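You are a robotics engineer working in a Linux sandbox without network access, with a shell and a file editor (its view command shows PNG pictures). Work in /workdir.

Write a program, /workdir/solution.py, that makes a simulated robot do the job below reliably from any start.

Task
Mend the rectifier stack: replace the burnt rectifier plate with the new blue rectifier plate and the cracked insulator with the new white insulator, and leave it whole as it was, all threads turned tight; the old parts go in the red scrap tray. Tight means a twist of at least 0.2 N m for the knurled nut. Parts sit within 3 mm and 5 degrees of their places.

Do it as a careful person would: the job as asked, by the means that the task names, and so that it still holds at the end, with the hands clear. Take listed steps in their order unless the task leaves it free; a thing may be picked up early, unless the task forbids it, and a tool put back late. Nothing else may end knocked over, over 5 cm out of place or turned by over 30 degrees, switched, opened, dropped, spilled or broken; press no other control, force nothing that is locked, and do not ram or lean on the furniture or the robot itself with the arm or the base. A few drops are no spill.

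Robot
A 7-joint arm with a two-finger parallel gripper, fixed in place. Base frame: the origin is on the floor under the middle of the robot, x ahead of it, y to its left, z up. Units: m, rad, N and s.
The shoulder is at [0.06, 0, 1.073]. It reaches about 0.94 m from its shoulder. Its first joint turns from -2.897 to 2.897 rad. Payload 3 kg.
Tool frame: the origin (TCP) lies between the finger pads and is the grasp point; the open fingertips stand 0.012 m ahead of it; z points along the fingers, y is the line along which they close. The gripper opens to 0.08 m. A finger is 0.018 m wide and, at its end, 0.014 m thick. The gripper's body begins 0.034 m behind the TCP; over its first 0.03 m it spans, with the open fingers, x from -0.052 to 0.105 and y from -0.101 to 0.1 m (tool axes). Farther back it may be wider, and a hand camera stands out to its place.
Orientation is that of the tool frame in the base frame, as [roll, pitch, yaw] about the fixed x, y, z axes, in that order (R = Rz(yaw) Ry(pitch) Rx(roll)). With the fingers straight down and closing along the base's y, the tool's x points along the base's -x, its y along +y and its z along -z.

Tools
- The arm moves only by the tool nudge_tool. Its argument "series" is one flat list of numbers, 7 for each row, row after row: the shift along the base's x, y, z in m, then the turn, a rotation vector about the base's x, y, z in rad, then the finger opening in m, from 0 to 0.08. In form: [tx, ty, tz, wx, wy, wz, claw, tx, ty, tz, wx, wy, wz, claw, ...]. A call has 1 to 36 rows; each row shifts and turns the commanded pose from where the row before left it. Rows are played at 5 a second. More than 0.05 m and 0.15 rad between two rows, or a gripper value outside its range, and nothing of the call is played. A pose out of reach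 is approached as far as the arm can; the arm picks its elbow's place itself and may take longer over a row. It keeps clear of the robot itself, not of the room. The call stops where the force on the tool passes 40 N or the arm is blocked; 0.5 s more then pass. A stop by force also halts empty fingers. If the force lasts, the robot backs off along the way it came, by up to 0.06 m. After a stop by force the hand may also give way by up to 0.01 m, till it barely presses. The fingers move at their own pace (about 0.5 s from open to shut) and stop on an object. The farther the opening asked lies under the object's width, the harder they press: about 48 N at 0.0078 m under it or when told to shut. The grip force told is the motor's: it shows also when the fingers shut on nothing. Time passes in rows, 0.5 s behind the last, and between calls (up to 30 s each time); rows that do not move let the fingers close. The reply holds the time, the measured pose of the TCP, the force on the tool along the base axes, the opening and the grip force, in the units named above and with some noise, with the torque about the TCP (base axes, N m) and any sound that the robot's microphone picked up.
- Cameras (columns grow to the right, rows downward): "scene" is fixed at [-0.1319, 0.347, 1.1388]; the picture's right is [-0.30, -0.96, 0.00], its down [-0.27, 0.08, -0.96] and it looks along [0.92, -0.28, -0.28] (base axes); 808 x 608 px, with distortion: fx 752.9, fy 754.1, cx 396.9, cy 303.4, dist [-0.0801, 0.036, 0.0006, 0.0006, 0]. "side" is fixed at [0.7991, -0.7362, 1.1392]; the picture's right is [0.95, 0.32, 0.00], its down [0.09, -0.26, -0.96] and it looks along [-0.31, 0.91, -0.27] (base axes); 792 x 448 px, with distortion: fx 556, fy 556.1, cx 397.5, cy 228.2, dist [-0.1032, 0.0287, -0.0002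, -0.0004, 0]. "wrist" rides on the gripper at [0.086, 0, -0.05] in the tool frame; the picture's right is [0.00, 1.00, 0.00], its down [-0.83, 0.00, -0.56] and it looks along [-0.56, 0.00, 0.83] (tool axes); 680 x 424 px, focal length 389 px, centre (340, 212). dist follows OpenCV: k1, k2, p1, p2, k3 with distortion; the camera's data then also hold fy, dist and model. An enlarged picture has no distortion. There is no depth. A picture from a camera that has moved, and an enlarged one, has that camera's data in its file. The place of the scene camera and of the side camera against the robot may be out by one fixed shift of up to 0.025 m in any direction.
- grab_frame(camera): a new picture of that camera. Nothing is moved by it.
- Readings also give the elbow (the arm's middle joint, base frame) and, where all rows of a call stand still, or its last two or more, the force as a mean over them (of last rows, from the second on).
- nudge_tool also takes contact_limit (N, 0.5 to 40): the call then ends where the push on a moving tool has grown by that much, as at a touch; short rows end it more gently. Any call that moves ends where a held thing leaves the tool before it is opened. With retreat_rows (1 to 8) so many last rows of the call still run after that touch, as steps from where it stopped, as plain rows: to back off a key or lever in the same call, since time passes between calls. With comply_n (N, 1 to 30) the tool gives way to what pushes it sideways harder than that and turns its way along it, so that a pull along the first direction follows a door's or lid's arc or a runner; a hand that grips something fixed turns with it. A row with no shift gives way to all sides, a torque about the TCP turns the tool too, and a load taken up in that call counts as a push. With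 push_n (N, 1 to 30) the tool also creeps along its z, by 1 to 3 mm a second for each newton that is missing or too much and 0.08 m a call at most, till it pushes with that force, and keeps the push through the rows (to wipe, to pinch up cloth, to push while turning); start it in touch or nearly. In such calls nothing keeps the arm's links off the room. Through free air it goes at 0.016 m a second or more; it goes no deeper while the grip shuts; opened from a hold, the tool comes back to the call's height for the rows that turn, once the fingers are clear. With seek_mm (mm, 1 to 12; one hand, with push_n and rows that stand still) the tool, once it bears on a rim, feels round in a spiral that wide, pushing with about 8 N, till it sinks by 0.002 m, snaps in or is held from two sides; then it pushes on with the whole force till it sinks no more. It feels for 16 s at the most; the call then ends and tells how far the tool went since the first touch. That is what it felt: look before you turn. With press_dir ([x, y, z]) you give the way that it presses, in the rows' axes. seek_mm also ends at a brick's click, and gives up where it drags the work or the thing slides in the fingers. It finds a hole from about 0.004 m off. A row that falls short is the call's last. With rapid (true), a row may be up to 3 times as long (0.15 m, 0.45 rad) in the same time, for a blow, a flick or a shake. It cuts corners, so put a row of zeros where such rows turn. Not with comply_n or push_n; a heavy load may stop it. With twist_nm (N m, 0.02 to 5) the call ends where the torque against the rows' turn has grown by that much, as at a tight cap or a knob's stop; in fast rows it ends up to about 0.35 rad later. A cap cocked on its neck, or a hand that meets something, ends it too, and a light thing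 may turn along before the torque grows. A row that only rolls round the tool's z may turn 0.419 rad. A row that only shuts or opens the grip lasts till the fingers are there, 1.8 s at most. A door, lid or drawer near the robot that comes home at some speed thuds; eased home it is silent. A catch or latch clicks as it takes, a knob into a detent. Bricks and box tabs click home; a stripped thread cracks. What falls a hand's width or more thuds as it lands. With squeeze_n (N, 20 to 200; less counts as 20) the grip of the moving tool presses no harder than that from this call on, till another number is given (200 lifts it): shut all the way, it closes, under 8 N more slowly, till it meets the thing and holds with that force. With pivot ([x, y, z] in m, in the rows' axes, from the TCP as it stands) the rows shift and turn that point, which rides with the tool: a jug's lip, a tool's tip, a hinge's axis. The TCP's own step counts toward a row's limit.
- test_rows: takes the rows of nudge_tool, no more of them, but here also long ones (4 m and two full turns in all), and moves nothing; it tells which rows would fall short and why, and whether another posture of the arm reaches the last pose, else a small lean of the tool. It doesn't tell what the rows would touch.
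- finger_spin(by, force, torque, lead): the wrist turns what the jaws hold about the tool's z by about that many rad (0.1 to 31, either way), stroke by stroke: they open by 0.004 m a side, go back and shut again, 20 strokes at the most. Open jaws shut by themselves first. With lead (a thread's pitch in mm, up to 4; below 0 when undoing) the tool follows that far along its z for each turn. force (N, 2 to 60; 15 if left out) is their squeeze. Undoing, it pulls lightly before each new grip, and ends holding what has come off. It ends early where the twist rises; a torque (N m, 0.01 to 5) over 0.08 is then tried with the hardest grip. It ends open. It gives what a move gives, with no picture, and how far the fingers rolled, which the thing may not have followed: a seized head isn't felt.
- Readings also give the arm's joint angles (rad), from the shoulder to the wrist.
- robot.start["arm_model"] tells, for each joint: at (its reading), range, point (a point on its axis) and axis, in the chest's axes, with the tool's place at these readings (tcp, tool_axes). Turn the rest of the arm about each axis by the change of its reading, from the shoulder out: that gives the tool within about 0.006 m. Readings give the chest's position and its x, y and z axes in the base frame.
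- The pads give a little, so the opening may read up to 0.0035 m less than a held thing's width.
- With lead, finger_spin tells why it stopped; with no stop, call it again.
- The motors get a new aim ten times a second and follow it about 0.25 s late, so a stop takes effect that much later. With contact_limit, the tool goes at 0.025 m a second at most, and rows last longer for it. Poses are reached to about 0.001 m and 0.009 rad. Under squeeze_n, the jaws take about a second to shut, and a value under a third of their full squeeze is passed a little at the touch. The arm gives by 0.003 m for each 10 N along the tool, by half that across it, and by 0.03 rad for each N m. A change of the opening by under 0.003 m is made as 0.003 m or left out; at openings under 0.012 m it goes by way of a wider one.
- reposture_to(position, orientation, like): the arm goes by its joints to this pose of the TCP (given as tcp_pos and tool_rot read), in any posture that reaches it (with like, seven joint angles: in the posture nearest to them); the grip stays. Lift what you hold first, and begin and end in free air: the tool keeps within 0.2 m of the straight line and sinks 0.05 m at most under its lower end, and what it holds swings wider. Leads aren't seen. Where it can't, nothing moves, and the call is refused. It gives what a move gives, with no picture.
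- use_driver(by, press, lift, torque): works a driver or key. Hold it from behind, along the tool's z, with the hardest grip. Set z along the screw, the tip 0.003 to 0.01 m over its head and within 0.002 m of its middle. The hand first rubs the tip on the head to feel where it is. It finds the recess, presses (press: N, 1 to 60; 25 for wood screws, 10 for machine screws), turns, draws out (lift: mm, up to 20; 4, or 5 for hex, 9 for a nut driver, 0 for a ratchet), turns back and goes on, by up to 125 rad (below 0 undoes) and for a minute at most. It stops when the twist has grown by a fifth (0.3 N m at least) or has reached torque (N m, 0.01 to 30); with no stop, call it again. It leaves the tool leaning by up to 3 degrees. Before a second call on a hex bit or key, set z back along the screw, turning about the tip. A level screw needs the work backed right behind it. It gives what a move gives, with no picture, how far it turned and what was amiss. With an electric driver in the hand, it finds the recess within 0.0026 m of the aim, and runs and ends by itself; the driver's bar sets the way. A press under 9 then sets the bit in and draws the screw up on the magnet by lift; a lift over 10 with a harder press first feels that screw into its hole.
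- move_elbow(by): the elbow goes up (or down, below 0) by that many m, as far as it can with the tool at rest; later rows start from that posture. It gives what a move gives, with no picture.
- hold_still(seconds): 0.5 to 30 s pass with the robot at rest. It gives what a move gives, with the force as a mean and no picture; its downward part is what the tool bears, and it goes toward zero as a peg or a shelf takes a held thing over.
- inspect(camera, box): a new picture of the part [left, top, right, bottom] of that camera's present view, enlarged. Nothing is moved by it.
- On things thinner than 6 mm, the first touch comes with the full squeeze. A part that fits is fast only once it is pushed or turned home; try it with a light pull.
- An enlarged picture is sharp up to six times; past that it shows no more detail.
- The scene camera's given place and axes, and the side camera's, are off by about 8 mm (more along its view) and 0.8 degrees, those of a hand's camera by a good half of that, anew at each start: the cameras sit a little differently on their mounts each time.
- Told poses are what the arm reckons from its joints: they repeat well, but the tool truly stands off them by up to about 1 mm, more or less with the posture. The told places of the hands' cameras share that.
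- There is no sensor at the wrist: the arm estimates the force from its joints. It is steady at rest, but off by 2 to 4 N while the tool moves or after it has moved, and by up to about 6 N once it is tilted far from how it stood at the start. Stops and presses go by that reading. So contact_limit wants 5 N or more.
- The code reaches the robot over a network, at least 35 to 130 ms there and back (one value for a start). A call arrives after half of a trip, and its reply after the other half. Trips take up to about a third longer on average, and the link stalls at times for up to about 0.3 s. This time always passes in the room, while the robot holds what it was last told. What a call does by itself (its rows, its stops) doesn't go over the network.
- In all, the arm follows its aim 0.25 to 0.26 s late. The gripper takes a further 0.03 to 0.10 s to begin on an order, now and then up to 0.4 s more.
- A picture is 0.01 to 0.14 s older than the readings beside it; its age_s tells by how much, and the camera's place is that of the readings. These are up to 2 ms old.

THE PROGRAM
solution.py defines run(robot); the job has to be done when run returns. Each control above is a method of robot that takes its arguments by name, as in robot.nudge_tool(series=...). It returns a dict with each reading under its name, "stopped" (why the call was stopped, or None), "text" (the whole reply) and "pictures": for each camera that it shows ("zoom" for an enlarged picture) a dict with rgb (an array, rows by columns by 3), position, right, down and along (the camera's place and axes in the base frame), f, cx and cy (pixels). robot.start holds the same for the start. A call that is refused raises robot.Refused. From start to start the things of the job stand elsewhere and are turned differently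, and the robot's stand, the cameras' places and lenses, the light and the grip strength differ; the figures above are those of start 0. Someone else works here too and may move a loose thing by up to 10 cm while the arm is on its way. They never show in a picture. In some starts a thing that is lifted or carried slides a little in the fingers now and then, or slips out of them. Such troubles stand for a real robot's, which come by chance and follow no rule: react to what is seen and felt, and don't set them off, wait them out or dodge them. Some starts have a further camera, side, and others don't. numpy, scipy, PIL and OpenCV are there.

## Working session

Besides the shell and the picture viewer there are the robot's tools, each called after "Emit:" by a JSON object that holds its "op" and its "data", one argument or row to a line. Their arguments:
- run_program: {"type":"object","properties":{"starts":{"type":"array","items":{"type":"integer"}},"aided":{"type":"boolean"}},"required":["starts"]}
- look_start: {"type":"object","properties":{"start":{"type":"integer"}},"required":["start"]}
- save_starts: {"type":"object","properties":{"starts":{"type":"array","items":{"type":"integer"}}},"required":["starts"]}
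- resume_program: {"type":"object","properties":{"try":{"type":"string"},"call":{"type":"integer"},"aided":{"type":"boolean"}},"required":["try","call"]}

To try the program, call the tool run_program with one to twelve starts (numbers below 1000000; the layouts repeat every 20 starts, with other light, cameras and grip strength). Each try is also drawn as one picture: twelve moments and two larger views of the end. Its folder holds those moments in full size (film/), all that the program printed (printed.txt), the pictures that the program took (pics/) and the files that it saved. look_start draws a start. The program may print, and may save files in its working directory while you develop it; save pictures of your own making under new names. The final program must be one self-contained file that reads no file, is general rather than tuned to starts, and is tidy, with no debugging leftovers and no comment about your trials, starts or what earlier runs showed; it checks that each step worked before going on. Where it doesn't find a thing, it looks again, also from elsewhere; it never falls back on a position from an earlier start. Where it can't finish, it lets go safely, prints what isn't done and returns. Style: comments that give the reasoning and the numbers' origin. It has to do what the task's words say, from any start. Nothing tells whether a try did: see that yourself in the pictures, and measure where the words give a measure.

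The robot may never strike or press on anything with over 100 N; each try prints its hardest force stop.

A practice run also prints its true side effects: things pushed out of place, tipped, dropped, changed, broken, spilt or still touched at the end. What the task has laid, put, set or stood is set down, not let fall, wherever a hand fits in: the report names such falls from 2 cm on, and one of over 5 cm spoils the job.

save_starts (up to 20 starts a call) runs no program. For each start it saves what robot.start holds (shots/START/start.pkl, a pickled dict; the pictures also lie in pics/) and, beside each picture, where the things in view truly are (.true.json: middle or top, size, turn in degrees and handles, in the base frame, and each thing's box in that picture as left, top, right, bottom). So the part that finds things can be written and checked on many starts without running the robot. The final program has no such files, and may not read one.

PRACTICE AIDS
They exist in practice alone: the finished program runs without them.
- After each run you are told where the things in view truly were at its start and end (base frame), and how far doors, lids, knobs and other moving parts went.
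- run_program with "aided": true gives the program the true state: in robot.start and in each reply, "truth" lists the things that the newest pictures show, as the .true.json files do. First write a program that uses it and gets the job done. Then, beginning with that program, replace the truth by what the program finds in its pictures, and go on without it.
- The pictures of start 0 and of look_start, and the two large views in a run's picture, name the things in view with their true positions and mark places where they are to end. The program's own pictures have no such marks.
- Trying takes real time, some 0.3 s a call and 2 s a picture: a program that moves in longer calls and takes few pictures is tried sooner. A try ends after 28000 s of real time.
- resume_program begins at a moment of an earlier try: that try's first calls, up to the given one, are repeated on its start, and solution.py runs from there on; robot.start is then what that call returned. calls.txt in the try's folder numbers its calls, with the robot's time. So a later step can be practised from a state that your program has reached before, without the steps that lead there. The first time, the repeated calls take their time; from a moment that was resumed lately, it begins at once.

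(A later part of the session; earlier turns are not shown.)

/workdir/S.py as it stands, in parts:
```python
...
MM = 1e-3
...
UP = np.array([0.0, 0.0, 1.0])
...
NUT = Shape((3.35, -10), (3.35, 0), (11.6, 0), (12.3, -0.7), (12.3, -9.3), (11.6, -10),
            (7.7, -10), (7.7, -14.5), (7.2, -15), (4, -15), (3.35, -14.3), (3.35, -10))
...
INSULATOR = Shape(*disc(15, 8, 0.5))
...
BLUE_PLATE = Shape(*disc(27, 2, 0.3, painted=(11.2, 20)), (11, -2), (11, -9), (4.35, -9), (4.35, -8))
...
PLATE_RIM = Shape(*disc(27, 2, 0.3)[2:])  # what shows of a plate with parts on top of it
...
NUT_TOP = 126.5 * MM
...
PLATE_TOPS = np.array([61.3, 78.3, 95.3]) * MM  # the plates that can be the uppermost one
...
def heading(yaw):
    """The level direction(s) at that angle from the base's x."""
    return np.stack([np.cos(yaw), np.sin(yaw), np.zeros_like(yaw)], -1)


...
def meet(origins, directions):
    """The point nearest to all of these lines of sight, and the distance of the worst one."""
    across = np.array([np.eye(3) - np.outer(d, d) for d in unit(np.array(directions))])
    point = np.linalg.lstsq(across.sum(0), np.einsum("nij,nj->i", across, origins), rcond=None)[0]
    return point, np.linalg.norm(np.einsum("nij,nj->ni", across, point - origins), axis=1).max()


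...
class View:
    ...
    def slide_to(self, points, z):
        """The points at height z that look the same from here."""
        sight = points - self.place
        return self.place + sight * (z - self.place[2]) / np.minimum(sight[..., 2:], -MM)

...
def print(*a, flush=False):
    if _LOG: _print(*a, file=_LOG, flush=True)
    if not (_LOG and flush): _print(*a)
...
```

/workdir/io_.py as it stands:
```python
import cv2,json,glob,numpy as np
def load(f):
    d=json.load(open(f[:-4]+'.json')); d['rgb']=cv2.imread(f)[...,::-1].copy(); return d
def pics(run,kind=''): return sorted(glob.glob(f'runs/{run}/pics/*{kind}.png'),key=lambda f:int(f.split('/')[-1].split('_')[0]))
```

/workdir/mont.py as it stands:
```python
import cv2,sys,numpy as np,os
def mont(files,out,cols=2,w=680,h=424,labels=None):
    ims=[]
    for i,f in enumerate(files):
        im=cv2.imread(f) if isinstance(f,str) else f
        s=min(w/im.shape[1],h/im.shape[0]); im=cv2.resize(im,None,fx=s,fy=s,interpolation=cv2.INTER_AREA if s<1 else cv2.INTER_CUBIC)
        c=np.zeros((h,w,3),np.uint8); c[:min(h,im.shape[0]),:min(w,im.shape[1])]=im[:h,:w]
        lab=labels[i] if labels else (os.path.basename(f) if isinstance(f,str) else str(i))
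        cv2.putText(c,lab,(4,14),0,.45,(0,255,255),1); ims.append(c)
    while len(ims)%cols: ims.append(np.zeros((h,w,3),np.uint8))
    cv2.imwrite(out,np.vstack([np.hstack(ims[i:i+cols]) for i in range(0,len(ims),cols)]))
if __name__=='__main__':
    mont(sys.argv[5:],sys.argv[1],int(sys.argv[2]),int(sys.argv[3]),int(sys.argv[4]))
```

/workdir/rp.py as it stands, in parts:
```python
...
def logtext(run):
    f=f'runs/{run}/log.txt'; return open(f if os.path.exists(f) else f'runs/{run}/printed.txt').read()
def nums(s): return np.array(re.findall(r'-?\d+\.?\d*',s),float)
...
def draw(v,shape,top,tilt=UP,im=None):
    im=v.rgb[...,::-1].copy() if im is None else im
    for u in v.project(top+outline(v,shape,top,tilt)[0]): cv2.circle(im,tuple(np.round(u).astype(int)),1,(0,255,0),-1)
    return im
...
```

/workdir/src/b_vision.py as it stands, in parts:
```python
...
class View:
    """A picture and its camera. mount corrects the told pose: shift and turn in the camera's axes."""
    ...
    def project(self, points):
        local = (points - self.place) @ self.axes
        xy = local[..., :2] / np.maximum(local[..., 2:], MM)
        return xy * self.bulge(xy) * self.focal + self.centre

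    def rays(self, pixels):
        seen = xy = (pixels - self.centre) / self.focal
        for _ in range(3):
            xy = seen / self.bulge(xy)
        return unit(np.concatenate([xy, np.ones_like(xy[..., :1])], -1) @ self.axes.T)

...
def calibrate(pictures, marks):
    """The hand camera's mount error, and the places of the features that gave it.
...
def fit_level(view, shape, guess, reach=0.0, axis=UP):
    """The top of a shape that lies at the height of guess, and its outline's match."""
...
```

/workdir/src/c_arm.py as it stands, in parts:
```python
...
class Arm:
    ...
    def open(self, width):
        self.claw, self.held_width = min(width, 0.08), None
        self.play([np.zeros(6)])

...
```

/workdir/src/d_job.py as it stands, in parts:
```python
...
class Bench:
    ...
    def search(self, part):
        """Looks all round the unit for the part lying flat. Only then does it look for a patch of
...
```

Emit:
{"op": "run_program", "data": {
  "starts": [4020,4122,4224,4325,4426,4527,4628,4729,4831,4932,5036,5137],
  "aided": false
}}

```text
start 4020: the program ran to its end; ended at 872 s after 338 calls; force stops 0; side effects: none; picture: runs/025_start4020/film.png
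truly, at the start (base frame, m): black terminal lug middle [0.701, 0.114, 0.772], turned -135.0 degrees; blue rectifier plate middle [0.711, 0.124, 0.78], turned -45.0 degrees; copper spacer middle [0.711, 0.124, 0.789], turned -45.0 degrees; blue rectifier plate middle [0.711, 0.124, 0.797], turned -45.0 degrees; copper spacer middle [0.711, 0.124, 0.806], turned -45.0 degrees; blue rectifier plate middle [0.603, -0.027, 0.744], turned -74.0 degrees; copper spacer middle [0.711, 0.124, 0.823], turned -45.0 degrees; blue rectifier plate middle [0.711, 0.124, 0.831], turned -45.0 degrees; red terminal lug middle [0.701, 0.114, 0.84], turned -135.0 degrees; white insulator middle [0.519, 0.229, 0.744], turned -104.0 degrees; knurled nut middle [0.711, 0.124, 0.859], turned -45.0 degrees; burnt rectifier plate middle [0.711, 0.124, 0.814], turned -45.0 degrees; cracked insulator middle [0.711, 0.124, 0.848], turned -45.0 degrees; scrap top [0.799, 0.007, 0.744], turned -45.0 degrees
truly, at the end (base frame, m): black terminal lug middle [0.701, 0.113, 0.772], turned -135.0 degrees; blue rectifier plate middle [0.711, 0.123, 0.78], turned -45.0 degrees; copper spacer middle [0.711, 0.123, 0.789], turned -45.0 degrees; blue rectifier plate middle [0.711, 0.123, 0.797], turned -45.0 degrees; copper spacer middle [0.711, 0.122, 0.806], turned -45.0 degrees; blue rectifier plate middle [0.711, 0.123, 0.814], turned -74.0 degrees; copper spacer middle [0.711, 0.122, 0.823], turned -45.0 degrees; blue rectifier plate middle [0.711, 0.123, 0.831], turned -45.0 degrees; red terminal lug middle [0.702, 0.113, 0.84], turned -135.0 degrees; white insulator middle [0.711, 0.123, 0.848], turned -97.0 degrees; knurled nut middle [0.711, 0.123, 0.859], turned -58.0 degrees; burnt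 rectifier plate middle [0.811, 0.018, 0.748], turned 15.0 degrees; cracked insulator middle [0.766, -0.029, 0.748], turned -45.0 degrees; scrap top [0.8, 0.007, 0.744], turned -45.0 degrees; grey power unit middle [0.683, 0.151, 0.802], turned -45.0 degrees; red scrap tray middle [0.8, 0.007, 0.754], turned -45.0 degrees
The stack is mended and both old parts lie in the scrap tray.

start 4122: the program ran to its end; ended at 867 s after 345 calls; force stops 0; side effects: none; picture: runs/025_start4122/film.png
truly, at the start (base frame, m): black terminal lug middle [0.666, 0.15, 0.772], turned -135.0 degrees; blue rectifier plate middle [0.675, 0.159, 0.78], turned -45.0 degrees; copper spacer middle [0.675, 0.159, 0.789], turned -45.0 degrees; blue rectifier plate middle [0.675, 0.159, 0.797], turned -45.0 degrees; copper spacer middle [0.675, 0.159, 0.806], turned -45.0 degrees; blue rectifier plate middle [0.539, 0.079, 0.744], turned -100.0 degrees; copper spacer middle [0.675, 0.159, 0.823], turned -45.0 degrees; blue rectifier plate middle [0.675, 0.159, 0.831], turned -45.0 degrees; red terminal lug middle [0.666, 0.15, 0.84], turned -135.0 degrees; white insulator middle [0.472, 0.225, 0.744], turned 177.0 degrees; knurled nut middle [0.675, 0.159, 0.859], turned -45.0 degrees; burnt rectifier plate middle [0.675, 0.159, 0.814], turned -45.0 degrees; cracked insulator middle [0.675, 0.159, 0.848], turned -45.0 degrees; scrap top [0.764, 0.043, 0.744], turned -45.0 degrees; grey power unit middle [0.647, 0.188, 0.802], turned -45.0 degrees
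truly, at the end (base frame, m): black terminal lug middle [0.665, 0.149, 0.772], turned -135.0 degrees; blue rectifier plate middle [0.674, 0.159, 0.78], turned -45.0 degrees; copper spacer middle [0.674, 0.159, 0.789], turned -45.0 degrees; blue rectifier plate middle [0.674, 0.159, 0.797], turned -45.0 degrees; copper spacer middle [0.674, 0.159, 0.806], turned -45.0 degrees; blue rectifier plate middle [0.675, 0.159, 0.814], turned -100.0 degrees; copper spacer middle [0.675, 0.159, 0.823], turned -46.0 degrees; blue rectifier plate middle [0.675, 0.159, 0.831], turned -46.0 degrees; red terminal lug middle [0.665, 0.149, 0.84], turned -135.0 degrees; white insulator middle [0.675, 0.159, 0.848], turned 177.0 degrees; knurled nut middle [0.675, 0.158, 0.859], turned -63.0 degrees; burnt rectifier plate middle [0.776, 0.06, 0.748], turned -150.0 degrees; cracked insulator middle [0.731, 0.008, 0.748], turned -45.0 degrees; scrap top [0.764, 0.043, 0.744], turned -45.0 degrees; grey power unit middle [0.646, 0.187, 0.802], turned -45.0 degrees; red scrap tray middle [0.764, 0.043, 0.754], turned -45.0 degrees
Trying the new blue plate again: it does not show where it was.
The stack is mended and both old parts lie in the scrap tray.

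start 4224: the program ran to its end; ended at 861 s after 337 calls; force stops 0; side effects: none; picture: runs/025_start4224/film.png
truly, at the start (base frame, m): black terminal lug middle [0.701, 0.256, 0.772], turned -135.0 degrees; blue rectifier plate middle [0.711, 0.265, 0.78], turned -45.0 degrees; copper spacer middle [0.711, 0.265, 0.789], turned -45.0 degrees; blue rectifier plate middle [0.711, 0.265, 0.797], turned -45.0 degrees; copper spacer middle [0.711, 0.265, 0.806], turned -45.0 degrees; blue rectifier plate middle [0.5, 0.203, 0.744], turned 68.0 degrees; copper spacer middle [0.711, 0.265, 0.823], turned -45.0 degrees; blue rectifier plate middle [0.711, 0.265, 0.831], turned -45.0 degrees; red terminal lug middle [0.701, 0.256, 0.84], turned -135.0 degrees; white insulator middle [0.563, 0.338, 0.744], turned 89.0 degrees; knurled nut middle [0.711, 0.265, 0.859], turned -45.0 degrees; burnt rectifier plate middle [0.711, 0.265, 0.814], turned -45.0 degrees; cracked insulator middle [0.711, 0.265, 0.848], turned -45.0 degrees; scrap top [0.799, 0.149, 0.744], turned -45.0 degrees
truly, at the end (base frame, m): black terminal lug middle [0.701, 0.255, 0.772], turned -135.0 degrees; blue rectifier plate middle [0.71, 0.264, 0.78], turned -45.0 degrees; copper spacer middle [0.71, 0.264, 0.789], turned -45.0 degrees; blue rectifier plate middle [0.71, 0.264, 0.797], turned -45.0 degrees; copper spacer middle [0.71, 0.264, 0.806], turned -45.0 degrees; blue rectifier plate middle [0.71, 0.264, 0.814], turned 68.0 degrees; copper spacer middle [0.711, 0.264, 0.823], turned -45.0 degrees; blue rectifier plate middle [0.711, 0.264, 0.831], turned -45.0 degrees; red terminal lug middle [0.701, 0.255, 0.84], turned -135.0 degrees; white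 insulator middle [0.711, 0.264, 0.848], turned 113.0 degrees; knurled nut middle [0.71, 0.264, 0.859], turned -67.0 degrees; burnt rectifier plate middle [0.815, 0.165, 0.748], turned -15.0 degrees; cracked insulator middle [0.766, 0.114, 0.748], turned -44.0 degrees; scrap top [0.8, 0.149, 0.744], turned -45.0 degrees; grey power unit middle [0.682, 0.292, 0.802], turned -45.0 degrees; red scrap tray middle [0.8, 0.149, 0.754], turned -45.0 degrees
The stack is mended and both old parts lie in the scrap tray.

start 4325: the program ran to its end; ended at 867 s after 332 calls; force stops 0; side effects: none; picture: runs/025_start4325/film.png
truly, at the start (base frame, m): black terminal lug middle [0.526, -0.465, 0.772], turned 180.0 degrees; blue rectifier plate middle [0.54, -0.465, 0.78], turned -90.0 degrees; copper spacer middle [0.54, -0.465, 0.789], turned -90.0 degrees; blue rectifier plate middle [0.54, -0.465, 0.797], turned -90.0 degrees; copper spacer middle [0.54, -0.465, 0.806], turned -90.0 degrees; blue rectifier plate middle [0.36, -0.505, 0.744], turned 42.0 degrees; copper spacer middle [0.54, -0.465, 0.823], turned -90.0 degrees; blue rectifier plate middle [0.54, -0.465, 0.831], turned -90.0 degrees; red terminal lug middle [0.526, -0.465, 0.84], turned 180.0 degrees; white insulator middle [0.433, -0.483, 0.744], turned -161.0 degrees; knurled nut middle [0.54, -0.465, 0.859], turned -90.0 degrees; burnt rectifier plate middle [0.54, -0.465, 0.814], turned -90.0 degrees; cracked insulator middle [0.54, -0.465, 0.848], turned -90.0 degrees; scrap top [0.52, -0.61, 0.744], turned -90.0 degrees; grey power unit middle [0.54, -0.425, 0.802], turned -90.0 degrees
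truly, at the end (base frame, m): black terminal lug middle [0.525, -0.466, 0.772], turned 180.0 degrees; blue rectifier plate middle [0.539, -0.466, 0.78], turned -90.0 degrees; copper spacer middle [0.539, -0.466, 0.789], turned -90.0 degrees; blue rectifier plate middle [0.539, -0.466, 0.797], turned -90.0 degrees; copper spacer middle [0.539, -0.466, 0.806], turned -90.0 degrees; blue rectifier plate middle [0.539, -0.466, 0.814], turned 41.0 degrees; copper spacer middle [0.539, -0.466, 0.823], turned -91.0 degrees; blue rectifier plate middle [0.539, -0.466, 0.831], turned -90.0 degrees; red terminal lug middle [0.525, -0.466, 0.84], turned -180.0 degrees; white insulator middle [0.539, -0.466, 0.848], turned -162.0 degrees; knurled nut middle [0.539, -0.466, 0.859], turned -100.0 degrees; burnt rectifier plate middle [0.541, -0.616, 0.748], turned -30.0 degrees; cracked insulator middle [0.471, -0.613, 0.748], turned -90.0 degrees; scrap top [0.521, -0.612, 0.744], turned -90.0 degrees; grey power unit middle [0.539, -0.426, 0.802], turned -91.0 degrees; red scrap tray middle [0.521, -0.612, 0.754], turned -90.0 degrees
The stack is mended and both old parts lie in the scrap tray.

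start 4426: the program ran to its end; ended at 1649 s after 521 calls; force stops 0; side effects: none; picture: runs/025_start4426/film.png
truly, at the start (base frame, m): black terminal lug middle [0.807, 0.22, 0.772], turned -135.0 degrees; blue rectifier plate middle [0.817, 0.23, 0.78], turned -45.0 degrees; copper spacer middle [0.817, 0.23, 0.789], turned -45.0 degrees; blue rectifier plate middle [0.817, 0.23, 0.797], turned -45.0 degrees; copper spacer middle [0.817, 0.23, 0.806], turned -45.0 degrees; blue rectifier plate middle [0.721, 0.155, 0.744], turned -50.0 degrees; copper spacer middle [0.817, 0.23, 0.823], turned -45.0 degrees; blue rectifier plate middle [0.817, 0.23, 0.831], turned -45.0 degrees; red terminal lug middle [0.807, 0.22, 0.84], turned -135.0 degrees; white insulator middle [0.598, 0.175, 0.744], turned -68.0 degrees; knurled nut middle [0.817, 0.23, 0.859], turned -45.0 degrees; burnt rectifier plate middle [0.817, 0.23, 0.814], turned -45.0 degrees; cracked insulator middle [0.817, 0.23, 0.848], turned -45.0 degrees; scrap top [0.905, 0.113, 0.744], turned -45.0 degrees
truly, at the end (base frame, m): black terminal lug middle [0.805, 0.213, 0.772], turned -138.0 degrees; blue rectifier plate middle [0.815, 0.222, 0.78], turned -48.0 degrees; copper spacer middle [0.815, 0.222, 0.789], turned -48.0 degrees; blue rectifier plate middle [0.815, 0.222, 0.797], turned -48.0 degrees; copper spacer middle [0.815, 0.222, 0.806], turned -48.0 degrees; blue rectifier plate middle [0.815, 0.222, 0.814], turned -52.0 degrees; copper spacer middle [0.816, 0.222, 0.823], turned -49.0 degrees; blue rectifier plate middle [0.816, 0.222, 0.831], turned -60.0 degrees; red terminal lug middle [0.806, 0.213, 0.84], turned -138.0 degrees; white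 insulator middle [0.816, 0.222, 0.848], turned -67.0 degrees; knurled nut middle [0.815, 0.222, 0.859], turned 121.0 degrees; burnt rectifier plate middle [0.918, 0.11, 0.748], turned -7.0 degrees; cracked insulator middle [0.872, 0.079, 0.748], turned -46.0 degrees; scrap top [0.905, 0.113, 0.744], turned -45.0 degrees; grey power unit middle [0.789, 0.251, 0.802], turned -48.0 degrees; red scrap tray middle [0.905, 0.113, 0.754], turned -45.0 degrees
Trying the knurled nut again: it slipped out of the fingers.
Trying the knurled nut again: something is in the hand's way.
Trying the white insulator again: it does not show where it was.
The stack is mended and both old parts lie in the scrap tray.

start 4527: the program ran to its end; ended at 965 s after 357 calls; force stops 0; side effects: none; picture: runs/025_start4527/film.png
truly, at the start (base frame, m): black terminal lug middle [0.701, 0.114, 0.772], turned -135.0 degrees; blue rectifier plate middle [0.711, 0.124, 0.78], turned -45.0 degrees; copper spacer middle [0.711, 0.124, 0.789], turned -45.0 degrees; blue rectifier plate middle [0.711, 0.124, 0.797], turned -45.0 degrees; copper spacer middle [0.711, 0.124, 0.806], turned -45.0 degrees; blue rectifier plate middle [0.611, 0.29, 0.744], turned -26.0 degrees; copper spacer middle [0.711, 0.124, 0.823], turned -45.0 degrees; blue rectifier plate middle [0.711, 0.124, 0.831], turned -45.0 degrees; red terminal lug middle [0.701, 0.114, 0.84], turned -135.0 degrees; white insulator middle [0.583, 0.217, 0.744], turned 16.0 degrees; knurled nut middle [0.711, 0.124, 0.859], turned -45.0 degrees; burnt rectifier plate middle [0.711, 0.124, 0.814], turned -45.0 degrees; cracked insulator middle [0.711, 0.124, 0.848], turned -45.0 degrees; scrap top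 [0.603, 0.063, 0.744], turned -138.0 degrees; red scrap tray middle [0.603, 0.063, 0.754], turned -138.0 degrees
truly, at the end (base frame, m): black terminal lug middle [0.7, 0.113, 0.772], turned -135.0 degrees; blue rectifier plate middle [0.71, 0.123, 0.78], turned -45.0 degrees; copper spacer middle [0.71, 0.123, 0.789], turned -45.0 degrees; blue rectifier plate middle [0.71, 0.123, 0.797], turned -45.0 degrees; copper spacer middle [0.71, 0.123, 0.806], turned -45.0 degrees; blue rectifier plate middle [0.711, 0.123, 0.814], turned -48.0 degrees; copper spacer middle [0.711, 0.123, 0.823], turned -45.0 degrees; blue rectifier plate middle [0.711, 0.123, 0.831], turned -45.0 degrees; red terminal lug middle [0.701, 0.113, 0.84], turned -135.0 degrees; white insulator middle [0.71, 0.123, 0.848], turned -61.0 degrees; knurled nut middle [0.71, 0.123, 0.859], turned -108.0 degrees; burnt rectifier plate middle [0.588, 0.075, 0.748], turned -74.0 degrees; cracked insulator middle [0.631, 0.036, 0.748], turned 0.0 degrees; scrap top [0.602, 0.063, 0.744], turned -138.0 degrees; red scrap tray middle [0.602, 0.063, 0.754], turned -138.0 degrees; grey power unit middle [0.682, 0.151, 0.802], turned -45.0 degrees
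The stack is mended and both old parts lie in the scrap tray.

start 4628: the program ran to its end; ended at 879 s after 334 calls; force stops 0; side effects: none; picture: runs/025_start4628/film.png
truly, at the start (base frame, m): black terminal lug middle [0.701, 0.114, 0.772], turned -135.0 degrees; blue rectifier plate middle [0.711, 0.124, 0.78], turned -45.0 degrees; copper spacer middle [0.711, 0.124, 0.789], turned -45.0 degrees; blue rectifier plate middle [0.711, 0.124, 0.797], turned -45.0 degrees; copper spacer middle [0.711, 0.124, 0.806], turned -45.0 degrees; blue rectifier plate middle [0.506, 0.035, 0.744], turned 116.0 degrees; copper spacer middle [0.711, 0.124, 0.823], turned -45.0 degrees; blue rectifier plate middle [0.711, 0.124, 0.831], turned -45.0 degrees; red terminal lug middle [0.701, 0.114, 0.84], turned -135.0 degrees; white insulator middle [0.556, 0.25, 0.744], turned -20.0 degrees; knurled nut middle [0.711, 0.124, 0.859], turned -45.0 degrees; burnt rectifier plate middle [0.711, 0.124, 0.814], turned -45.0 degrees; cracked insulator middle [0.711, 0.124, 0.848], turned -45.0 degrees; scrap top [0.799, 0.007, 0.744], turned -45.0 degrees
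truly, at the end (base frame, m): black terminal lug middle [0.7, 0.113, 0.772], turned -136.0 degrees; blue rectifier plate middle [0.71, 0.122, 0.78], turned -46.0 degrees; copper spacer middle [0.71, 0.122, 0.789], turned -46.0 degrees; blue rectifier plate middle [0.71, 0.122, 0.797], turned -46.0 degrees; copper spacer middle [0.71, 0.122, 0.806], turned -46.0 degrees; blue rectifier plate middle [0.71, 0.122, 0.814], turned 118.0 degrees; copper spacer middle [0.71, 0.122, 0.823], turned -46.0 degrees; blue rectifier plate middle [0.71, 0.122, 0.831], turned -46.0 degrees; red terminal lug middle [0.7, 0.112, 0.84], turned -137.0 degrees; white insulator middle [0.71, 0.122, 0.848], turned 16.0 degrees; knurled nut middle [0.71, 0.122, 0.859], turned -62.0 degrees; burnt rectifier plate middle [0.81, 0.022, 0.748], turned -165.0 degrees; cracked insulator middle [0.765, -0.028, 0.748], turned -45.0 degrees; scrap top [0.802, 0.008, 0.744], turned -45.0 degrees; grey power unit middle [0.682, 0.151, 0.802], turned -46.0 degrees; red scrap tray middle [0.802, 0.008, 0.754], turned -45.0 degrees
The stack is mended and both old parts lie in the scrap tray.

start 4729: the program ran to its end; ended at 73 s after 43 calls; force stops 0; side effects: none; picture: runs/025_start4729/film.png
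truly, at the start (base frame, m): black terminal lug middle [0.736, 0.15, 0.772], turned -135.0 degrees; blue rectifier plate middle [0.746, 0.159, 0.78], turned -45.0 degrees; copper spacer middle [0.746, 0.159, 0.789], turned -45.0 degrees; blue rectifier plate middle [0.746, 0.159, 0.797], turned -45.0 degrees; copper spacer middle [0.746, 0.159, 0.806], turned -45.0 degrees; blue rectifier plate middle [0.674, 0.006, 0.744], turned -140.0 degrees; copper spacer middle [0.746, 0.159, 0.823], turned -45.0 degrees; blue rectifier plate middle [0.746, 0.159, 0.831], turned -45.0 degrees; red terminal lug middle [0.736, 0.15, 0.84], turned -135.0 degrees; white insulator middle [0.641, 0.291, 0.744], turned 20.0 degrees; knurled nut middle [0.746, 0.159, 0.859], turned -45.0 degrees; burnt rectifier plate middle [0.746, 0.159, 0.814], turned -45.0 degrees; cracked insulator middle [0.746, 0.159, 0.848], turned -45.0 degrees; scrap top [0.834, 0.042, 0.744], turned -45.0 degrees
truly, at the end (base frame, m): black terminal lug middle [0.736, 0.15, 0.772], turned -135.0 degrees; blue rectifier plate middle [0.746, 0.159, 0.78], turned -45.0 degrees; copper spacer middle [0.746, 0.159, 0.789], turned -45.0 degrees; blue rectifier plate middle [0.746, 0.159, 0.797], turned -45.0 degrees; copper spacer middle [0.746, 0.159, 0.806], turned -45.0 degrees; blue rectifier plate middle [0.674, 0.006, 0.744], turned -140.0 degrees; copper spacer middle [0.746, 0.159, 0.823], turned -45.0 degrees; blue rectifier plate middle [0.746, 0.159, 0.831], turned -45.0 degrees; red terminal lug middle [0.736, 0.15, 0.84], turned -135.0 degrees; white insulator middle [0.641, 0.291, 0.744], turned 20.0 degrees; knurled nut middle [0.746, 0.159, 0.859], turned -45.0 degrees; burnt rectifier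 plate middle [0.746, 0.159, 0.814], turned -45.0 degrees; cracked insulator middle [0.746, 0.159, 0.848], turned -45.0 degrees; scrap top [0.834, 0.042, 0.744], turned -45.0 degrees; grey power unit middle [0.718, 0.187, 0.802], turned -45.0 degrees; leaflet middle [0.863, 0.326, 0.873], turned -45.0 degrees
Stopped: the stack is no longer to be seen.
Not done: park the knurled nut.
Not done: scrap the cracked insulator.
Not done: park the red terminal lug.
Not done: park the upper blue plate.
Not done: park the copper spacer.
Not done: scrap the burnt plate.
Not done: stack the new blue plate.
Not done: stack the copper spacer.
Not done: stack the upper blue plate.
Not done: stack the red terminal lug.
Not done: stack the white insulator.
Not done: stack the knurled nut.
Not done: the last inspection.

start 4831: the program ran to its end; ended at 924 s after 351 calls; force stops 0; side effects: none; picture: runs/025_start4831/film.png
truly, at the start (base frame, m): black terminal lug middle [0.595, 0.15, 0.772], turned -135.0 degrees; blue rectifier plate middle [0.605, 0.159, 0.78], turned -45.0 degrees; copper spacer middle [0.605, 0.159, 0.789], turned -45.0 degrees; blue rectifier plate middle [0.605, 0.159, 0.797], turned -45.0 degrees; copper spacer middle [0.605, 0.159, 0.806], turned -45.0 degrees; blue rectifier plate middle [0.508, 0.004, 0.744], turned 158.0 degrees; copper spacer middle [0.605, 0.159, 0.823], turned -45.0 degrees; blue rectifier plate middle [0.605, 0.159, 0.831], turned -45.0 degrees; red terminal lug middle [0.595, 0.15, 0.84], turned -135.0 degrees; white insulator middle [0.42, 0.233, 0.744], turned 95.0 degrees; knurled nut middle [0.605, 0.159, 0.859], turned -45.0 degrees; burnt rectifier plate middle [0.605, 0.159, 0.814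], turned -45.0 degrees; cracked insulator middle [0.605, 0.159, 0.848], turned -45.0 degrees; scrap top [0.693, 0.043, 0.744], turned -45.0 degrees; grey power unit middle [0.576, 0.188, 0.802], turned -45.0 degrees; leaflet middle [0.735, 0.309, 0.873], turned -43.0 degrees
truly, at the end (base frame, m): black terminal lug middle [0.595, 0.148, 0.772], turned -135.0 degrees; blue rectifier plate middle [0.604, 0.158, 0.78], turned -45.0 degrees; copper spacer middle [0.604, 0.158, 0.789], turned -45.0 degrees; blue rectifier plate middle [0.604, 0.158, 0.797], turned -45.0 degrees; copper spacer middle [0.604, 0.158, 0.806], turned -45.0 degrees; blue rectifier plate middle [0.605, 0.158, 0.814], turned -165.0 degrees; copper spacer middle [0.604, 0.158, 0.823], turned -45.0 degrees; blue rectifier plate middle [0.605, 0.158, 0.831], turned -90.0 degrees; red terminal lug middle [0.595, 0.148, 0.84], turned -135.0 degrees; white insulator middle [0.605, 0.158, 0.848], turned 95.0 degrees; knurled nut middle [0.604, 0.158, 0.859], turned -155.0 degrees; burnt rectifier plate middle [0.706, 0.059, 0.748], turned -150.0 degrees; cracked insulator middle [0.659, 0.007, 0.748], turned -45.0 degrees; scrap top [0.693, 0.043, 0.744], turned -45.0 degrees; grey power unit middle [0.576, 0.186, 0.802], turned -45.0 degrees; red scrap tray middle [0.693, 0.043, 0.754], turned -45.0 degrees
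The stack is mended and both old parts lie in the scrap tray.

start 4932: the program ran to its end; ended at 849 s after 321 calls; force stops 0; side effects: none; picture: runs/025_start4932/film.png
truly, at the start (base frame, m): black terminal lug middle [0.666, 0.22, 0.772], turned -135.0 degrees; blue rectifier plate middle [0.675, 0.23, 0.78], turned -45.0 degrees; copper spacer middle [0.675, 0.23, 0.789], turned -45.0 degrees; blue rectifier plate middle [0.675, 0.23, 0.797], turned -45.0 degrees; copper spacer middle [0.675, 0.23, 0.806], turned -45.0 degrees; blue rectifier plate middle [0.487, 0.238, 0.744], turned -44.0 degrees; copper spacer middle [0.675, 0.23, 0.823], turned -45.0 degrees; blue rectifier plate middle [0.675, 0.23, 0.831], turned -45.0 degrees; red terminal lug middle [0.666, 0.22, 0.84], turned -135.0 degrees; white insulator middle [0.492, 0.322, 0.744], turned 38.0 degrees; knurled nut middle [0.675, 0.23, 0.859], turned -45.0 degrees; burnt rectifier plate middle [0.675, 0.23, 0.814], turned -45.0 degrees; cracked insulator middle [0.675, 0.23, 0.848], turned -45.0 degrees; scrap top [0.764, 0.113, 0.744], turned -45.0 degrees; grey power unit middle [0.647, 0.258, 0.802], turned -45.0 degrees
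truly, at the end (base frame, m): black terminal lug middle [0.666, 0.22, 0.772], turned -135.0 degrees; blue rectifier plate middle [0.675, 0.229, 0.78], turned -45.0 degrees; copper spacer middle [0.675, 0.229, 0.789], turned -45.0 degrees; blue rectifier plate middle [0.675, 0.229, 0.797], turned -45.0 degrees; copper spacer middle [0.675, 0.229, 0.806], turned -45.0 degrees; blue rectifier plate middle [0.675, 0.229, 0.814], turned -45.0 degrees; copper spacer middle [0.675, 0.229, 0.823], turned -46.0 degrees; blue rectifier plate middle [0.675, 0.229, 0.831], turned -45.0 degrees; red terminal lug middle [0.666, 0.219, 0.84], turned -135.0 degrees; white insulator middle [0.675, 0.229, 0.848], turned 45.0 degrees; knurled nut middle [0.675, 0.229, 0.859], turned -66.0 degrees; burnt rectifier plate middle [0.777, 0.13, 0.748], turned -150.0 degrees; cracked insulator middle [0.732, 0.079, 0.748], turned -45.0 degrees; scrap top [0.764, 0.114, 0.744], turned -45.0 degrees; grey power unit middle [0.647, 0.257, 0.802], turned -45.0 degrees; red scrap tray middle [0.764, 0.114, 0.754], turned -45.0 degrees
The stack is mended and both old parts lie in the scrap tray.

start 5036: the program ran to its end; ended at 844 s after 323 calls; force stops 0; side effects: none; picture: runs/025_start5036/film.png
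truly, at the start (base frame, m): black terminal lug middle [0.63, 0.256, 0.772], turned -135.0 degrees; blue rectifier plate middle [0.64, 0.265, 0.78], turned -45.0 degrees; copper spacer middle [0.64, 0.265, 0.789], turned -45.0 degrees; blue rectifier plate middle [0.64, 0.265, 0.797], turned -45.0 degrees; copper spacer middle [0.64, 0.265, 0.806], turned -45.0 degrees; blue rectifier plate middle [0.532, 0.227, 0.744], turned 104.0 degrees; copper spacer middle [0.64, 0.265, 0.823], turned -45.0 degrees; blue rectifier plate middle [0.64, 0.265, 0.831], turned -45.0 degrees; red terminal lug middle [0.63, 0.256, 0.84], turned -135.0 degrees; white insulator middle [0.366, 0.207, 0.744], turned 145.0 degrees; knurled nut middle [0.64, 0.265, 0.859], turned -45.0 degrees; burnt rectifier plate middle [0.64, 0.265, 0.814], turned -45.0 degrees; cracked insulator middle [0.64, 0.265, 0.848], turned -45.0 degrees; scrap top [0.728, 0.149, 0.744], turned -45.0 degrees; grey power unit middle [0.612, 0.294, 0.802], turned -45.0 degrees; red scrap tray middle [0.728, 0.149, 0.754], turned -45.0 degrees
truly, at the end (base frame, m): black terminal lug middle [0.63, 0.255, 0.772], turned -135.0 degrees; blue rectifier plate middle [0.64, 0.264, 0.78], turned -45.0 degrees; copper spacer middle [0.64, 0.264, 0.789], turned -45.0 degrees; blue rectifier plate middle [0.64, 0.264, 0.797], turned -45.0 degrees; copper spacer middle [0.64, 0.264, 0.806], turned -45.0 degrees; blue rectifier plate middle [0.64, 0.264, 0.814], turned 104.0 degrees; copper spacer middle [0.64, 0.264, 0.823], turned -45.0 degrees; blue rectifier plate middle [0.64, 0.264, 0.831], turned -45.0 degrees; red terminal lug middle [0.63, 0.254, 0.84], turned -134.0 degrees; white insulator middle [0.64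, 0.264, 0.848], turned 145.0 degrees; knurled nut middle [0.64, 0.264, 0.859], turned -70.0 degrees; burnt rectifier plate middle [0.741, 0.166, 0.748], turned -165.0 degrees; cracked insulator middle [0.695, 0.114, 0.748], turned -45.0 degrees; scrap top [0.728, 0.149, 0.744], turned -45.0 degrees; grey power unit middle [0.612, 0.292, 0.802], turned -45.0 degrees; red scrap tray middle [0.728, 0.149, 0.754], turned -45.0 degrees
The stack is mended and both old parts lie in the scrap tray.

start 5137: the program ran to its end; ended at 865 s after 334 calls; force stops 0; side effects: none; picture: runs/025_start5137/film.png
truly, at the start (base frame, m): black terminal lug middle [0.666, 0.15, 0.772], turned -135.0 degrees; blue rectifier plate middle [0.675, 0.159, 0.78], turned -45.0 degrees; copper spacer middle [0.675, 0.159, 0.789], turned -45.0 degrees; blue rectifier plate middle [0.675, 0.159, 0.797], turned -45.0 degrees; copper spacer middle [0.675, 0.159, 0.806], turned -45.0 degrees; blue rectifier plate middle [0.581, 0.062, 0.744], turned 138.0 degrees; copper spacer middle [0.675, 0.159, 0.823], turned -45.0 degrees; blue rectifier plate middle [0.675, 0.159, 0.831], turned -45.0 degrees; red terminal lug middle [0.666, 0.15, 0.84], turned -135.0 degrees; white insulator middle [0.495, 0.18, 0.744], turned 85.0 degrees; knurled nut middle [0.675, 0.159, 0.859], turned -45.0 degrees; burnt rectifier plate middle [0.675, 0.159, 0.814], turned -45.0 degrees; cracked insulator middle [0.675, 0.159, 0.848], turned -45.0 degrees; scrap top [0.764, 0.043, 0.744], turned -45.0 degrees
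truly, at the end (base frame, m): black terminal lug middle [0.666, 0.149, 0.772], turned -135.0 degrees; blue rectifier plate middle [0.675, 0.159, 0.78], turned -45.0 degrees; copper spacer middle [0.675, 0.159, 0.789], turned -45.0 degrees; blue rectifier plate middle [0.675, 0.159, 0.797], turned -45.0 degrees; copper spacer middle [0.675, 0.159, 0.806], turned -45.0 degrees; blue rectifier plate middle [0.675, 0.158, 0.814], turned 138.0 degrees; copper spacer middle [0.676, 0.158, 0.823], turned -45.0 degrees; blue rectifier plate middle [0.675, 0.158, 0.831], turned -45.0 degrees; red terminal lug middle [0.666, 0.148, 0.84], turned -134.0 degrees; white insulator middle [0.676, 0.158, 0.848], turned 84.0 degrees; knurled nut middle [0.675, 0.158, 0.859], turned -78.0 degrees; burnt rectifier plate middle [0.779, 0.057, 0.748], turned -154.0 degrees; cracked insulator middle [0.73, 0.007, 0.748], turned -52.0 degrees; scrap top [0.764, 0.043, 0.744], turned -45.0 degrees; grey power unit middle [0.647, 0.187, 0.802], turned -45.0 degrees; red scrap tray middle [0.764, 0.043, 0.754], turned -45.0 degrees
The stack is mended and both old parts lie in the scrap tray.
```

```bash
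cd /workdir && cp solution.py final_b.py && ls runs/025_start4729/pics | grep png | tr '\n' ' '; cat rp.py | head -30; sed -n '18,30p' runs/025_start4729/calls.txt | cut -c1-120
```

```text
000_scene.png 000_side.png 000_wrist.png 001_scene.png 004_wrist.png 006_wrist.png 009_wrist.png 010_zoom.png 012_wrist.png 013_zoom.png 015_wrist.png 016_zoom.png 019_wrist.png 020_zoom.png 023_wrist.png 025_wrist.png 026_zoom.png 028_zoom.png 030_wrist.png 031_zoom.png 034_zoom.png 036_zoom.png 039_wrist.png 042_zoom.png 044_wrist.png 047_zoom.png 049_wrist.png 052_zoom.png from S import *
from io_ import *
from mont import mont
import re,os
np.set_printoptions(precision=2,suppress=True,linewidth=160)
def logtext(run):
    f=f'runs/{run}/log.txt'; return open(f if os.path.exists(f) else f'runs/{run}/printed.txt').read()
def nums(s): return np.array(re.findall(r'-?\d+\.?\d*',s),float)
class Shot:
    @property
    def view(s): return View(load(s.file),s.mount)
def shots(run):
    t=logtext(run); m=re.findall(r'mount \[([^\]]*)\]',t); m=nums(m[-1])*1e-3 if m else np.zeros(6)
    n=re.findall(r'# nut \[([^\]]*)\]',t); stud=nums(n[-1])-NUT_TOP*UP if n else None
    w=re.findall(r'# wood \[([^\]]*)\]',t)
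    F=iter([f for f in pics(run) if '/000_' not in f]); out=[]; pos=rot=None; cur=None; step=''
    for l in t.split('\n'):
        if l[:3]=='===': step=l
        if l[:1]=='>':
            cur=None
            if l.endswith(('inspect','grab_frame')):
                cur=Shot(); cur.file=next(F,None); cur.mount=m; cur.pos=pos; cur.rot=rot; cur.notes=''; cur.call=int(l[1:].split()[0]); cur.stud=stud; cur.step=step; cur.wood=nums(w[0]) if w else None; cur.run=run
                if cur.file: out.append(cur)
            else:
                g=re.search(r'-> \(([^)]*)\) r\(([^)]*)\)',l); pos=nums(g[1])*1e-3; rot=Rotation.from_euler('xyz',nums(g[2])+[np.pi,0,0])
        elif cur: cur.notes+=l+'\n'
    return out
def draw(v,shape,top,tilt=UP,im=None):
    im=v.rgb[...,::-1].copy() if im is None else im
    for u in v.project(top+outline(v,shape,top,tilt)[0]): cv2.circle(im,tuple(np.round(u).astype(int)),1,(0,255,0),-1)
18 26.9 s nudge_tool
19 26.9 s grab_frame
20 27.7 s nudge_tool
21 27.8 s grab_frame
22 28.1 s inspect
23 29.8 s nudge_tool
24 29.8 s inspect
25 31.5 s nudge_tool
26 31.5 s grab_frame
27 32.0 s inspect
28 34.4 s nudge_tool
29 34.5 s inspect
30 36.1 s nudge_tool
```

```bash
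cd /workdir && cat > t31.py <<'EOF'
from rp import *
D='runs/025_start4729/pics/'
L=lambda n: load(glob.glob(D+'%03d_*.png'%n)[0])
import glob
wide=[L(n) for n in (4,6,9,12,15,19)]; close=[L(n) for n in (10,13,16,20)]
top=np.array([.746,.159,.8665]); marks=[]
for reach in (.012,.005):
    m,_=calibrate(wide,marks); cs=[View(p,m) for p in close]; fits=[fit_level(v,NUT,top,reach) for v in cs]
    marks=[(v.picture,v.project(p)) for v,(p,_) in zip(cs,fits)]; top,miss=meet([v.place for v in cs],[p-v.place for v,(p,_) in zip(cs,fits)])
    print(top*1e3,miss*1e3,np.round([f[1] for f in fits],2))
stud=top-NUT_TOP*UP; ims=[]
for n in (36,42,47,52):
    v=View(L(n),m); fs=[fit_level(v,PLATE_RIM,stud+z*UP,.03) for z in PLATE_TOPS]
    print(n,[(np.round((p-stud)[:2]*1e3,1),round(k,2)) for p,k in fs]); ims.append(draw(v,PLATE_RIM,fs[2][0]) if n==42 else v.rgb[...,::-1])
cv2.imwrite('v/a.png',np.hstack([cv2.resize(i,(680,424)) for i in ims[:2]]))
EOF
python t31.py; python - <<'EOF'
import re,glob,numpy as np
first=[];al=[]
for f in glob.glob('/workdir/runs/01[5-9]_*/log.txt')+glob.glob('/workdir/runs/02[23]*/log.txt'):
    m=re.findall(r'stack plate \[(.*?)\] (\S+)',open(f).read())
    if m: first.append(float(m[0][1]))
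    if '018' not in f and '022' not in f: al+=[(round(float(a.split()[2])),float(b)) for a,b in m]
print(np.round(sorted(first),2)); al=np.array(al)
for z in set(al[:,0]): print(z,np.round(np.percentile(al[al[:,0]==z,1],[0,2,10,50]),2))
EOF
```

```text
  # mount [-3.87 -1.24 -8.01 -0.99 6.93 -2.75] 0.4080
[746.38 158.14 866.08] 1.287416423901805 [0.69 0.57 0.63 0.58]
  # mount [-2.07 -1.14 -7.70 -1.32 2.94 -6.17] 0.4429
[745.63 158.47 866.6 ] 0.260872325537203 [0.69 0.57 0.62 0.57]
36 [(array([13.5, 15.6]), np.float64(0.39)), (array([ 4.6, 11.9]), np.float64(0.32)), (array([-0.8,  0.1]), np.float64(0.39))]
42 [(array([14.6, 14.6]), np.float64(0.39)), (array([-0.9, -0.8]), np.float64(0.3)), (array([-0.4, -0.9]), np.float64(0.37))]
47 [(array([14.2, 14.8]), np.float64(0.4)), (array([11.2,  6. ]), np.float64(0.31)), (array([-0.2, -1. ]), np.float64(0.36))]
52 [(array([13.6, 13.5]), np.float64(0.4)), (array([4.7, 9.7]), np.float64(0.33)), (array([-0.8, -1.6]), np.float64(0.41))]
[0.49 0.49 0.52 0.54 0.54 0.55 0.55 0.55 0.56 0.56 0.56 0.56 0.56 0.57
 0.57 0.57 0.58 0.58 0.58 0.59 0.59 0.59 0.59 0.59 0.59 0.59 0.59 0.6
 0.6  0.6  0.6  0.6  0.6  0.6  0.6  0.61 0.61 0.61 0.61 0.61 0.61 0.61
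 0.61 0.61 0.61 0.61 0.62 0.62 0.62 0.62 0.62 0.62 0.62 0.62 0.62 0.63
 0.63 0.63 0.63 0.64 0.64]
61.0 [0.66 0.66 0.69 0.72]
78.0 [0.56 0.6  0.67 0.73]
95.0 [0.46 0.52 0.56 0.74]
```

View /workdir/v/a.png

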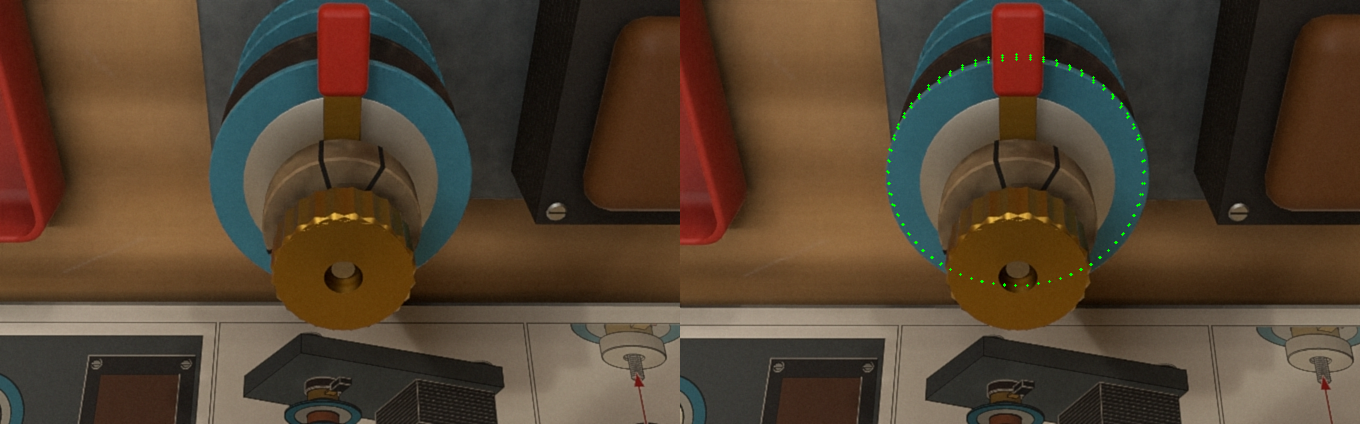

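```bash
cd /workdir && python - <<'EOF'
import re,glob,numpy as np
R=[]
for f in glob.glob('runs/01[5-9]_*/log.txt')+glob.glob('runs/02[23]*/log.txt'):
    t=open(f).read(); m=re.findall(r'stack plate \[(.*?)\] (\S+)',t); k=re.findall(r'mount \[(.*?)\] (\S+)',t); n=re.findall(r'# nut \[(.*?)\] (\S+)',t)
    if m and k: R.append((float(m[0][1]),f[5:17],float(k[-1][0].split()[2]),float(k[-1][1]),float(n[-1][0].split()[2]),float(n[-1][1])))
R.sort()
for r in R[:6]+R[-3:]: print(r)
print(np.percentile([r[3] for r in R],[0,50,90,100]), np.std([r[2] for r in R]), np.percentile([r[4] for r in R],[0,10,50,90,100]))
EOF
cat >> t31.py <<'EOF'
import S as M
print({k:wide[0].get(k) for k in ('f','fy','cx','cy','dist')})
for n in (10,13,16,20,36,42):
    v=View(L(n),m); o=[]
    for sh,z in ((PLATE_RIM,PLATE_TOPS[2]),(NUT,NUT_TOP)):
        p,_=fit_level(v,sh,stud+z*UP); ds=np.arange(-6,6.1,.5); sc=[fit_level(v,sh,v.slide_to(p,p[2]+d*MM))[1] for d in ds]; o+=[ds[np.argmax(sc)],round(max(sc),2)]
    print(n,[float(x) for x in o])
for n,sh,p in ((28,BLUE_PLATE,[.674,.006,.749]),(34,INSULATOR,[.641,.291,.748])):
    v=View(L(n),m); p,k=fit_level(v,sh,np.array(p),.01); ds=np.arange(-8,8.1,.5); sc=[fit_level(v,sh,v.slide_to(p,p[2]+d*MM))[1] for d in ds]; print(n,p*1e3,k,ds[np.argmax(sc)],max(sc))
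EOF
python t31.py | tail -9
```

```text
(0.4924, '023_start301', -13.91, 0.7088, 0.8681, 0.7612)
(0.493, '022_start215', 7.14, 0.4077, 0.8657, 0.3859)
(0.5224, '023_start306', 1.9, 0.3008, 0.8667, 0.1811)
(0.5422, '016_start135', -9.49, 0.3325, 0.8666, 0.2883)
(0.5444, '017_start142', 3.46, 0.4834, 0.8664, 0.3977)
(0.5476, '018_start179', -3.97, 0.3705, 0.8668, 0.1115)
(0.6341, '019_start180', 4.14, 0.3902, 0.8664, 0.2409)
(0.6364, '023_start314', 8.76, 0.3462, 0.8659, 0.1199)
(0.6442, '023_start313', 4.73, 0.3487, 0.8662, 0.1292)
[0.2827 0.3325 0.3902 0.8509] 6.316356426435893 [0.8656 0.8658 0.8665 0.8672 0.8681]
{'f': 388.9, 'fy': None, 'cx': 340.0, 'cy': 212.0, 'dist': None}
10 [4.5, 0.73, 3.0, 0.71]
13 [4.5, 0.61, 2.0, 0.6]
16 [1.5, 0.51, 1.5, 0.65]
20 [4.5, 0.59, 3.0, 0.65]
36 [4.0, 0.6, 2.5, 0.63]
42 [4.0, 0.61, 3.0, 0.62]
28 [675.18   5.5  749.  ] 0.7792658940596 4.0 0.8563994587709722
34 [640.8  289.31 748.  ] 0.7987789322516127 4.5 0.8292875727755024
```

```bash
cd /workdir && cat > t32.py <<'EOF'
from rp import *
import glob,sys,S as M
M.dbg=lambda *a:None
def survey_pics(run):
    F=sorted(glob.glob(f'runs/{run}/pics/*.png')); F=[f for f in F if '/000_' not in f and ('wrist' in f or 'zoom' in f)]
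    z=[i for i,f in enumerate(F) if 'zoom' in f][:4]
    return [load(F[i]) for i in [z[0]-3,z[0]-2]+[i-1 for i in z]],[load(F[i]) for i in z]
def cal(run):
    wide,close=survey_pics(run); cs=[View(p) for p in close]
    top,_=meet([v.place for v in cs],[v.rays(v.size/2.) for v in cs]); top[2]=.8665; marks=[]
    for reach in (.012,.005):
        m,_=calibrate(wide,marks); cs=[View(p,m) for p in close]; fits=[fit_level(v,NUT,top,reach) for v in cs]
        marks=[(v.picture,v.project(p)) for v,(p,_) in zip(cs,fits)]; top,miss=meet([v.place for v in cs],[p-v.place for v,(p,_) in zip(cs,fits)])
        if reach>.01: m0,miss0=m,miss
    return wide,close,m0,miss0,m,top,miss
def size(v,sh,g):
    p,_=fit_level(v,sh,g,.004); ds=np.arange(-7,8.1,1); sc=np.array([fit_level(v,sh,v.slide_to(p,p[2]+d*MM))[1] for d in ds]); w=np.maximum(sc-sc.max()+.04,0); return float(round(w@ds/w.sum(),1))
if __name__=='__main__':
  for run in sys.argv[1:]:
    wide,close,m0,miss0,m,top,miss=cal(run); cs=[View(p,m) for p in close]
    print(run,'z %.1f %.1f miss %.1f %.1f top %.1f'%(m0[2]*1e3,m[2]*1e3,miss0*1e3,miss*1e3,top[2]*1e3),[size(v,PLATE_RIM,top+(PLATE_TOPS[2]-NUT_TOP)*UP) for v in cs],[size(v,NUT,top) for v in cs],flush=True)
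EOF
python t32.py 025_start4729 023_start301 022_start215 023_start306 016_start135 > o1.txt & python t32.py 023_start313 023_start314 019_start180 023_start309 017_start142 > o2.txt; wait; cat o1.txt o2.txt
```

```text
025_start4729 z -8.0 -7.7 miss 1.3 0.3 top 866.6 [4.7, 4.6, 1.6, 4.6] [2.7, 2.4, 1.6, 3.2]
023_start301 z -11.1 -13.9 miss 1.6 0.8 top 868.0 [2.7, 3.5, 1.6, 2.5] [-0.9, 1.3, 2.0, 1.6]
022_start215 z 7.4 6.9 miss 0.5 0.4 top 866.0 [-2.4, -1.4, -2.8, -1.3] [-3.4, -3.4, -2.5, -3.1]
023_start306 z 2.0 1.9 miss 0.3 0.2 top 866.7 [1.0, 1.4, -0.3, 0.8] [-2.3, -1.0, 0.2, -0.1]
016_start135 z -9.2 -9.5 miss 0.4 0.3 top 866.6 [1.0, 2.1, 0.1, 2.2] [-1.3, -0.3, 0.1, 0.1]
023_start313 z 4.8 4.8 miss 0.3 0.1 top 866.2 [0.8, 1.5, -0.1, 0.8] [-1.7, -0.8, -0.3, -0.5]
023_start314 z 8.8 8.7 miss 0.3 0.1 top 865.8 [0.9, 0.8, -0.3, 1.3] [0.4, -0.1, -0.3, -0.2]
019_start180 z 4.0 4.1 miss 1.0 0.2 top 866.4 [1.0, 0.8, 0.2, 0.7] [-1.2, -0.2, -0.4, -0.6]
023_start309 z -1.6 -1.5 miss 0.7 0.1 top 867.4 [-0.3, 0.5, -0.4, 0.2] [-2.7, -1.0, -0.3, -1.1]
017_start142 z 4.8 4.1 miss 0.5 0.1 top 865.3 [-1.4, -0.8, -2.1, -1.2] [-3.7, -3.2, -2.5, -3.1]
```

```bash
cd /workdir && cat > t33.py <<'EOF'
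from t32 import *
for run in sys.argv[1:]:
    t=logtext(run); h=[nums(x)[1] for x in re.findall(r'in hand (?:upper blue plate|new blue plate|white insulator|copper spacer) \[(.*?)\]',t)]
    tip=re.findall(r'stack plate \[(.*?)\].*\n.*stack tip \[(.*?)\] (\S+)',t); d=[(nums(b)-nums(a))[:2] for a,b,k in tip if float(k)>.45 and nums(a)[2]<80]
    y=np.radians(float(re.search(r'unit yaw (\S+)',t)[1]))
    wide,close,m0,miss0,m,top,miss=cal(run); cs=[View(p,m) for p in close]
    s=[size(v,PLATE_RIM,top+(PLATE_TOPS[2]-NUT_TOP)*UP) for v in cs]
    print('%5.2f'%np.mean(s),run,'in hand %.2f'%np.median(h),'tip-plate %.2f'%(np.median(d,0)@heading(y)[:2]),'top %.1f'%(top[2]*1e3),'seeks',t.count('seek_'),flush=True)
EOF
python t33.py $(cd runs; ls -d 023_*) > o1.txt & python t33.py $(cd runs; ls -d 017_* | grep -v 149) > o2.txt; wait; cat o1.txt o2.txt | sort -n
```

```text
numpy/_core/fromnumeric.py:3860: RuntimeWarning: Mean of empty slice.
  return _methods._mean(a, axis=axis, dtype=dtype,
numpy/_core/_methods.py:144: RuntimeWarning: invalid value encountered in scalar divide
  ret = ret.dtype.type(ret / rcount)
Traceback (most recent call last):
  File "/workdir/t33.py", line 8, in <module>
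    print('%5.2f'%np.mean(s),run,'in hand %.2f'%np.median(h),'tip-plate %.2f'%(np.median(d,0)@heading(y)[:2]),'top %.1f'%(top[2]*1e3),'seeks',t.count('seek_'),flush=True)
                                                                               ~~~~~~~~~~~~~~^~~~~~~~~~~~~~~
ValueError: matmul: Input operand 0 does not have enough dimensions (has 0, gufunc core with signature (n?,k),(k,m?)->(n?,m?) requires 1)
numpy/_core/fromnumeric.py:3860: RuntimeWarning: Mean of empty slice.
  return _methods._mean(a, axis=axis, dtype=dtype,
numpy/_core/_methods.py:144: RuntimeWarning: invalid value encountered in scalar divide
  ret = ret.dtype.type(ret / rcount)
Traceback (most recent call last):
  File "/workdir/t33.py", line 8, in <module>
    print('%5.2f'%np.mean(s),run,'in hand %.2f'%np.median(h),'tip-plate %.2f'%(np.median(d,0)@heading(y)[:2]),'top %.1f'%(top[2]*1e3),'seeks',t.count('seek_'),flush=True)
                                                                               ~~~~~~~~~~~~~~^~~~~~~~~~~~~~~
ValueError: matmul: Input operand 0 does not have enough dimensions (has 0, gufunc core with signature (n?,k),(k,m?)->(n?,m?) requires 1)
```

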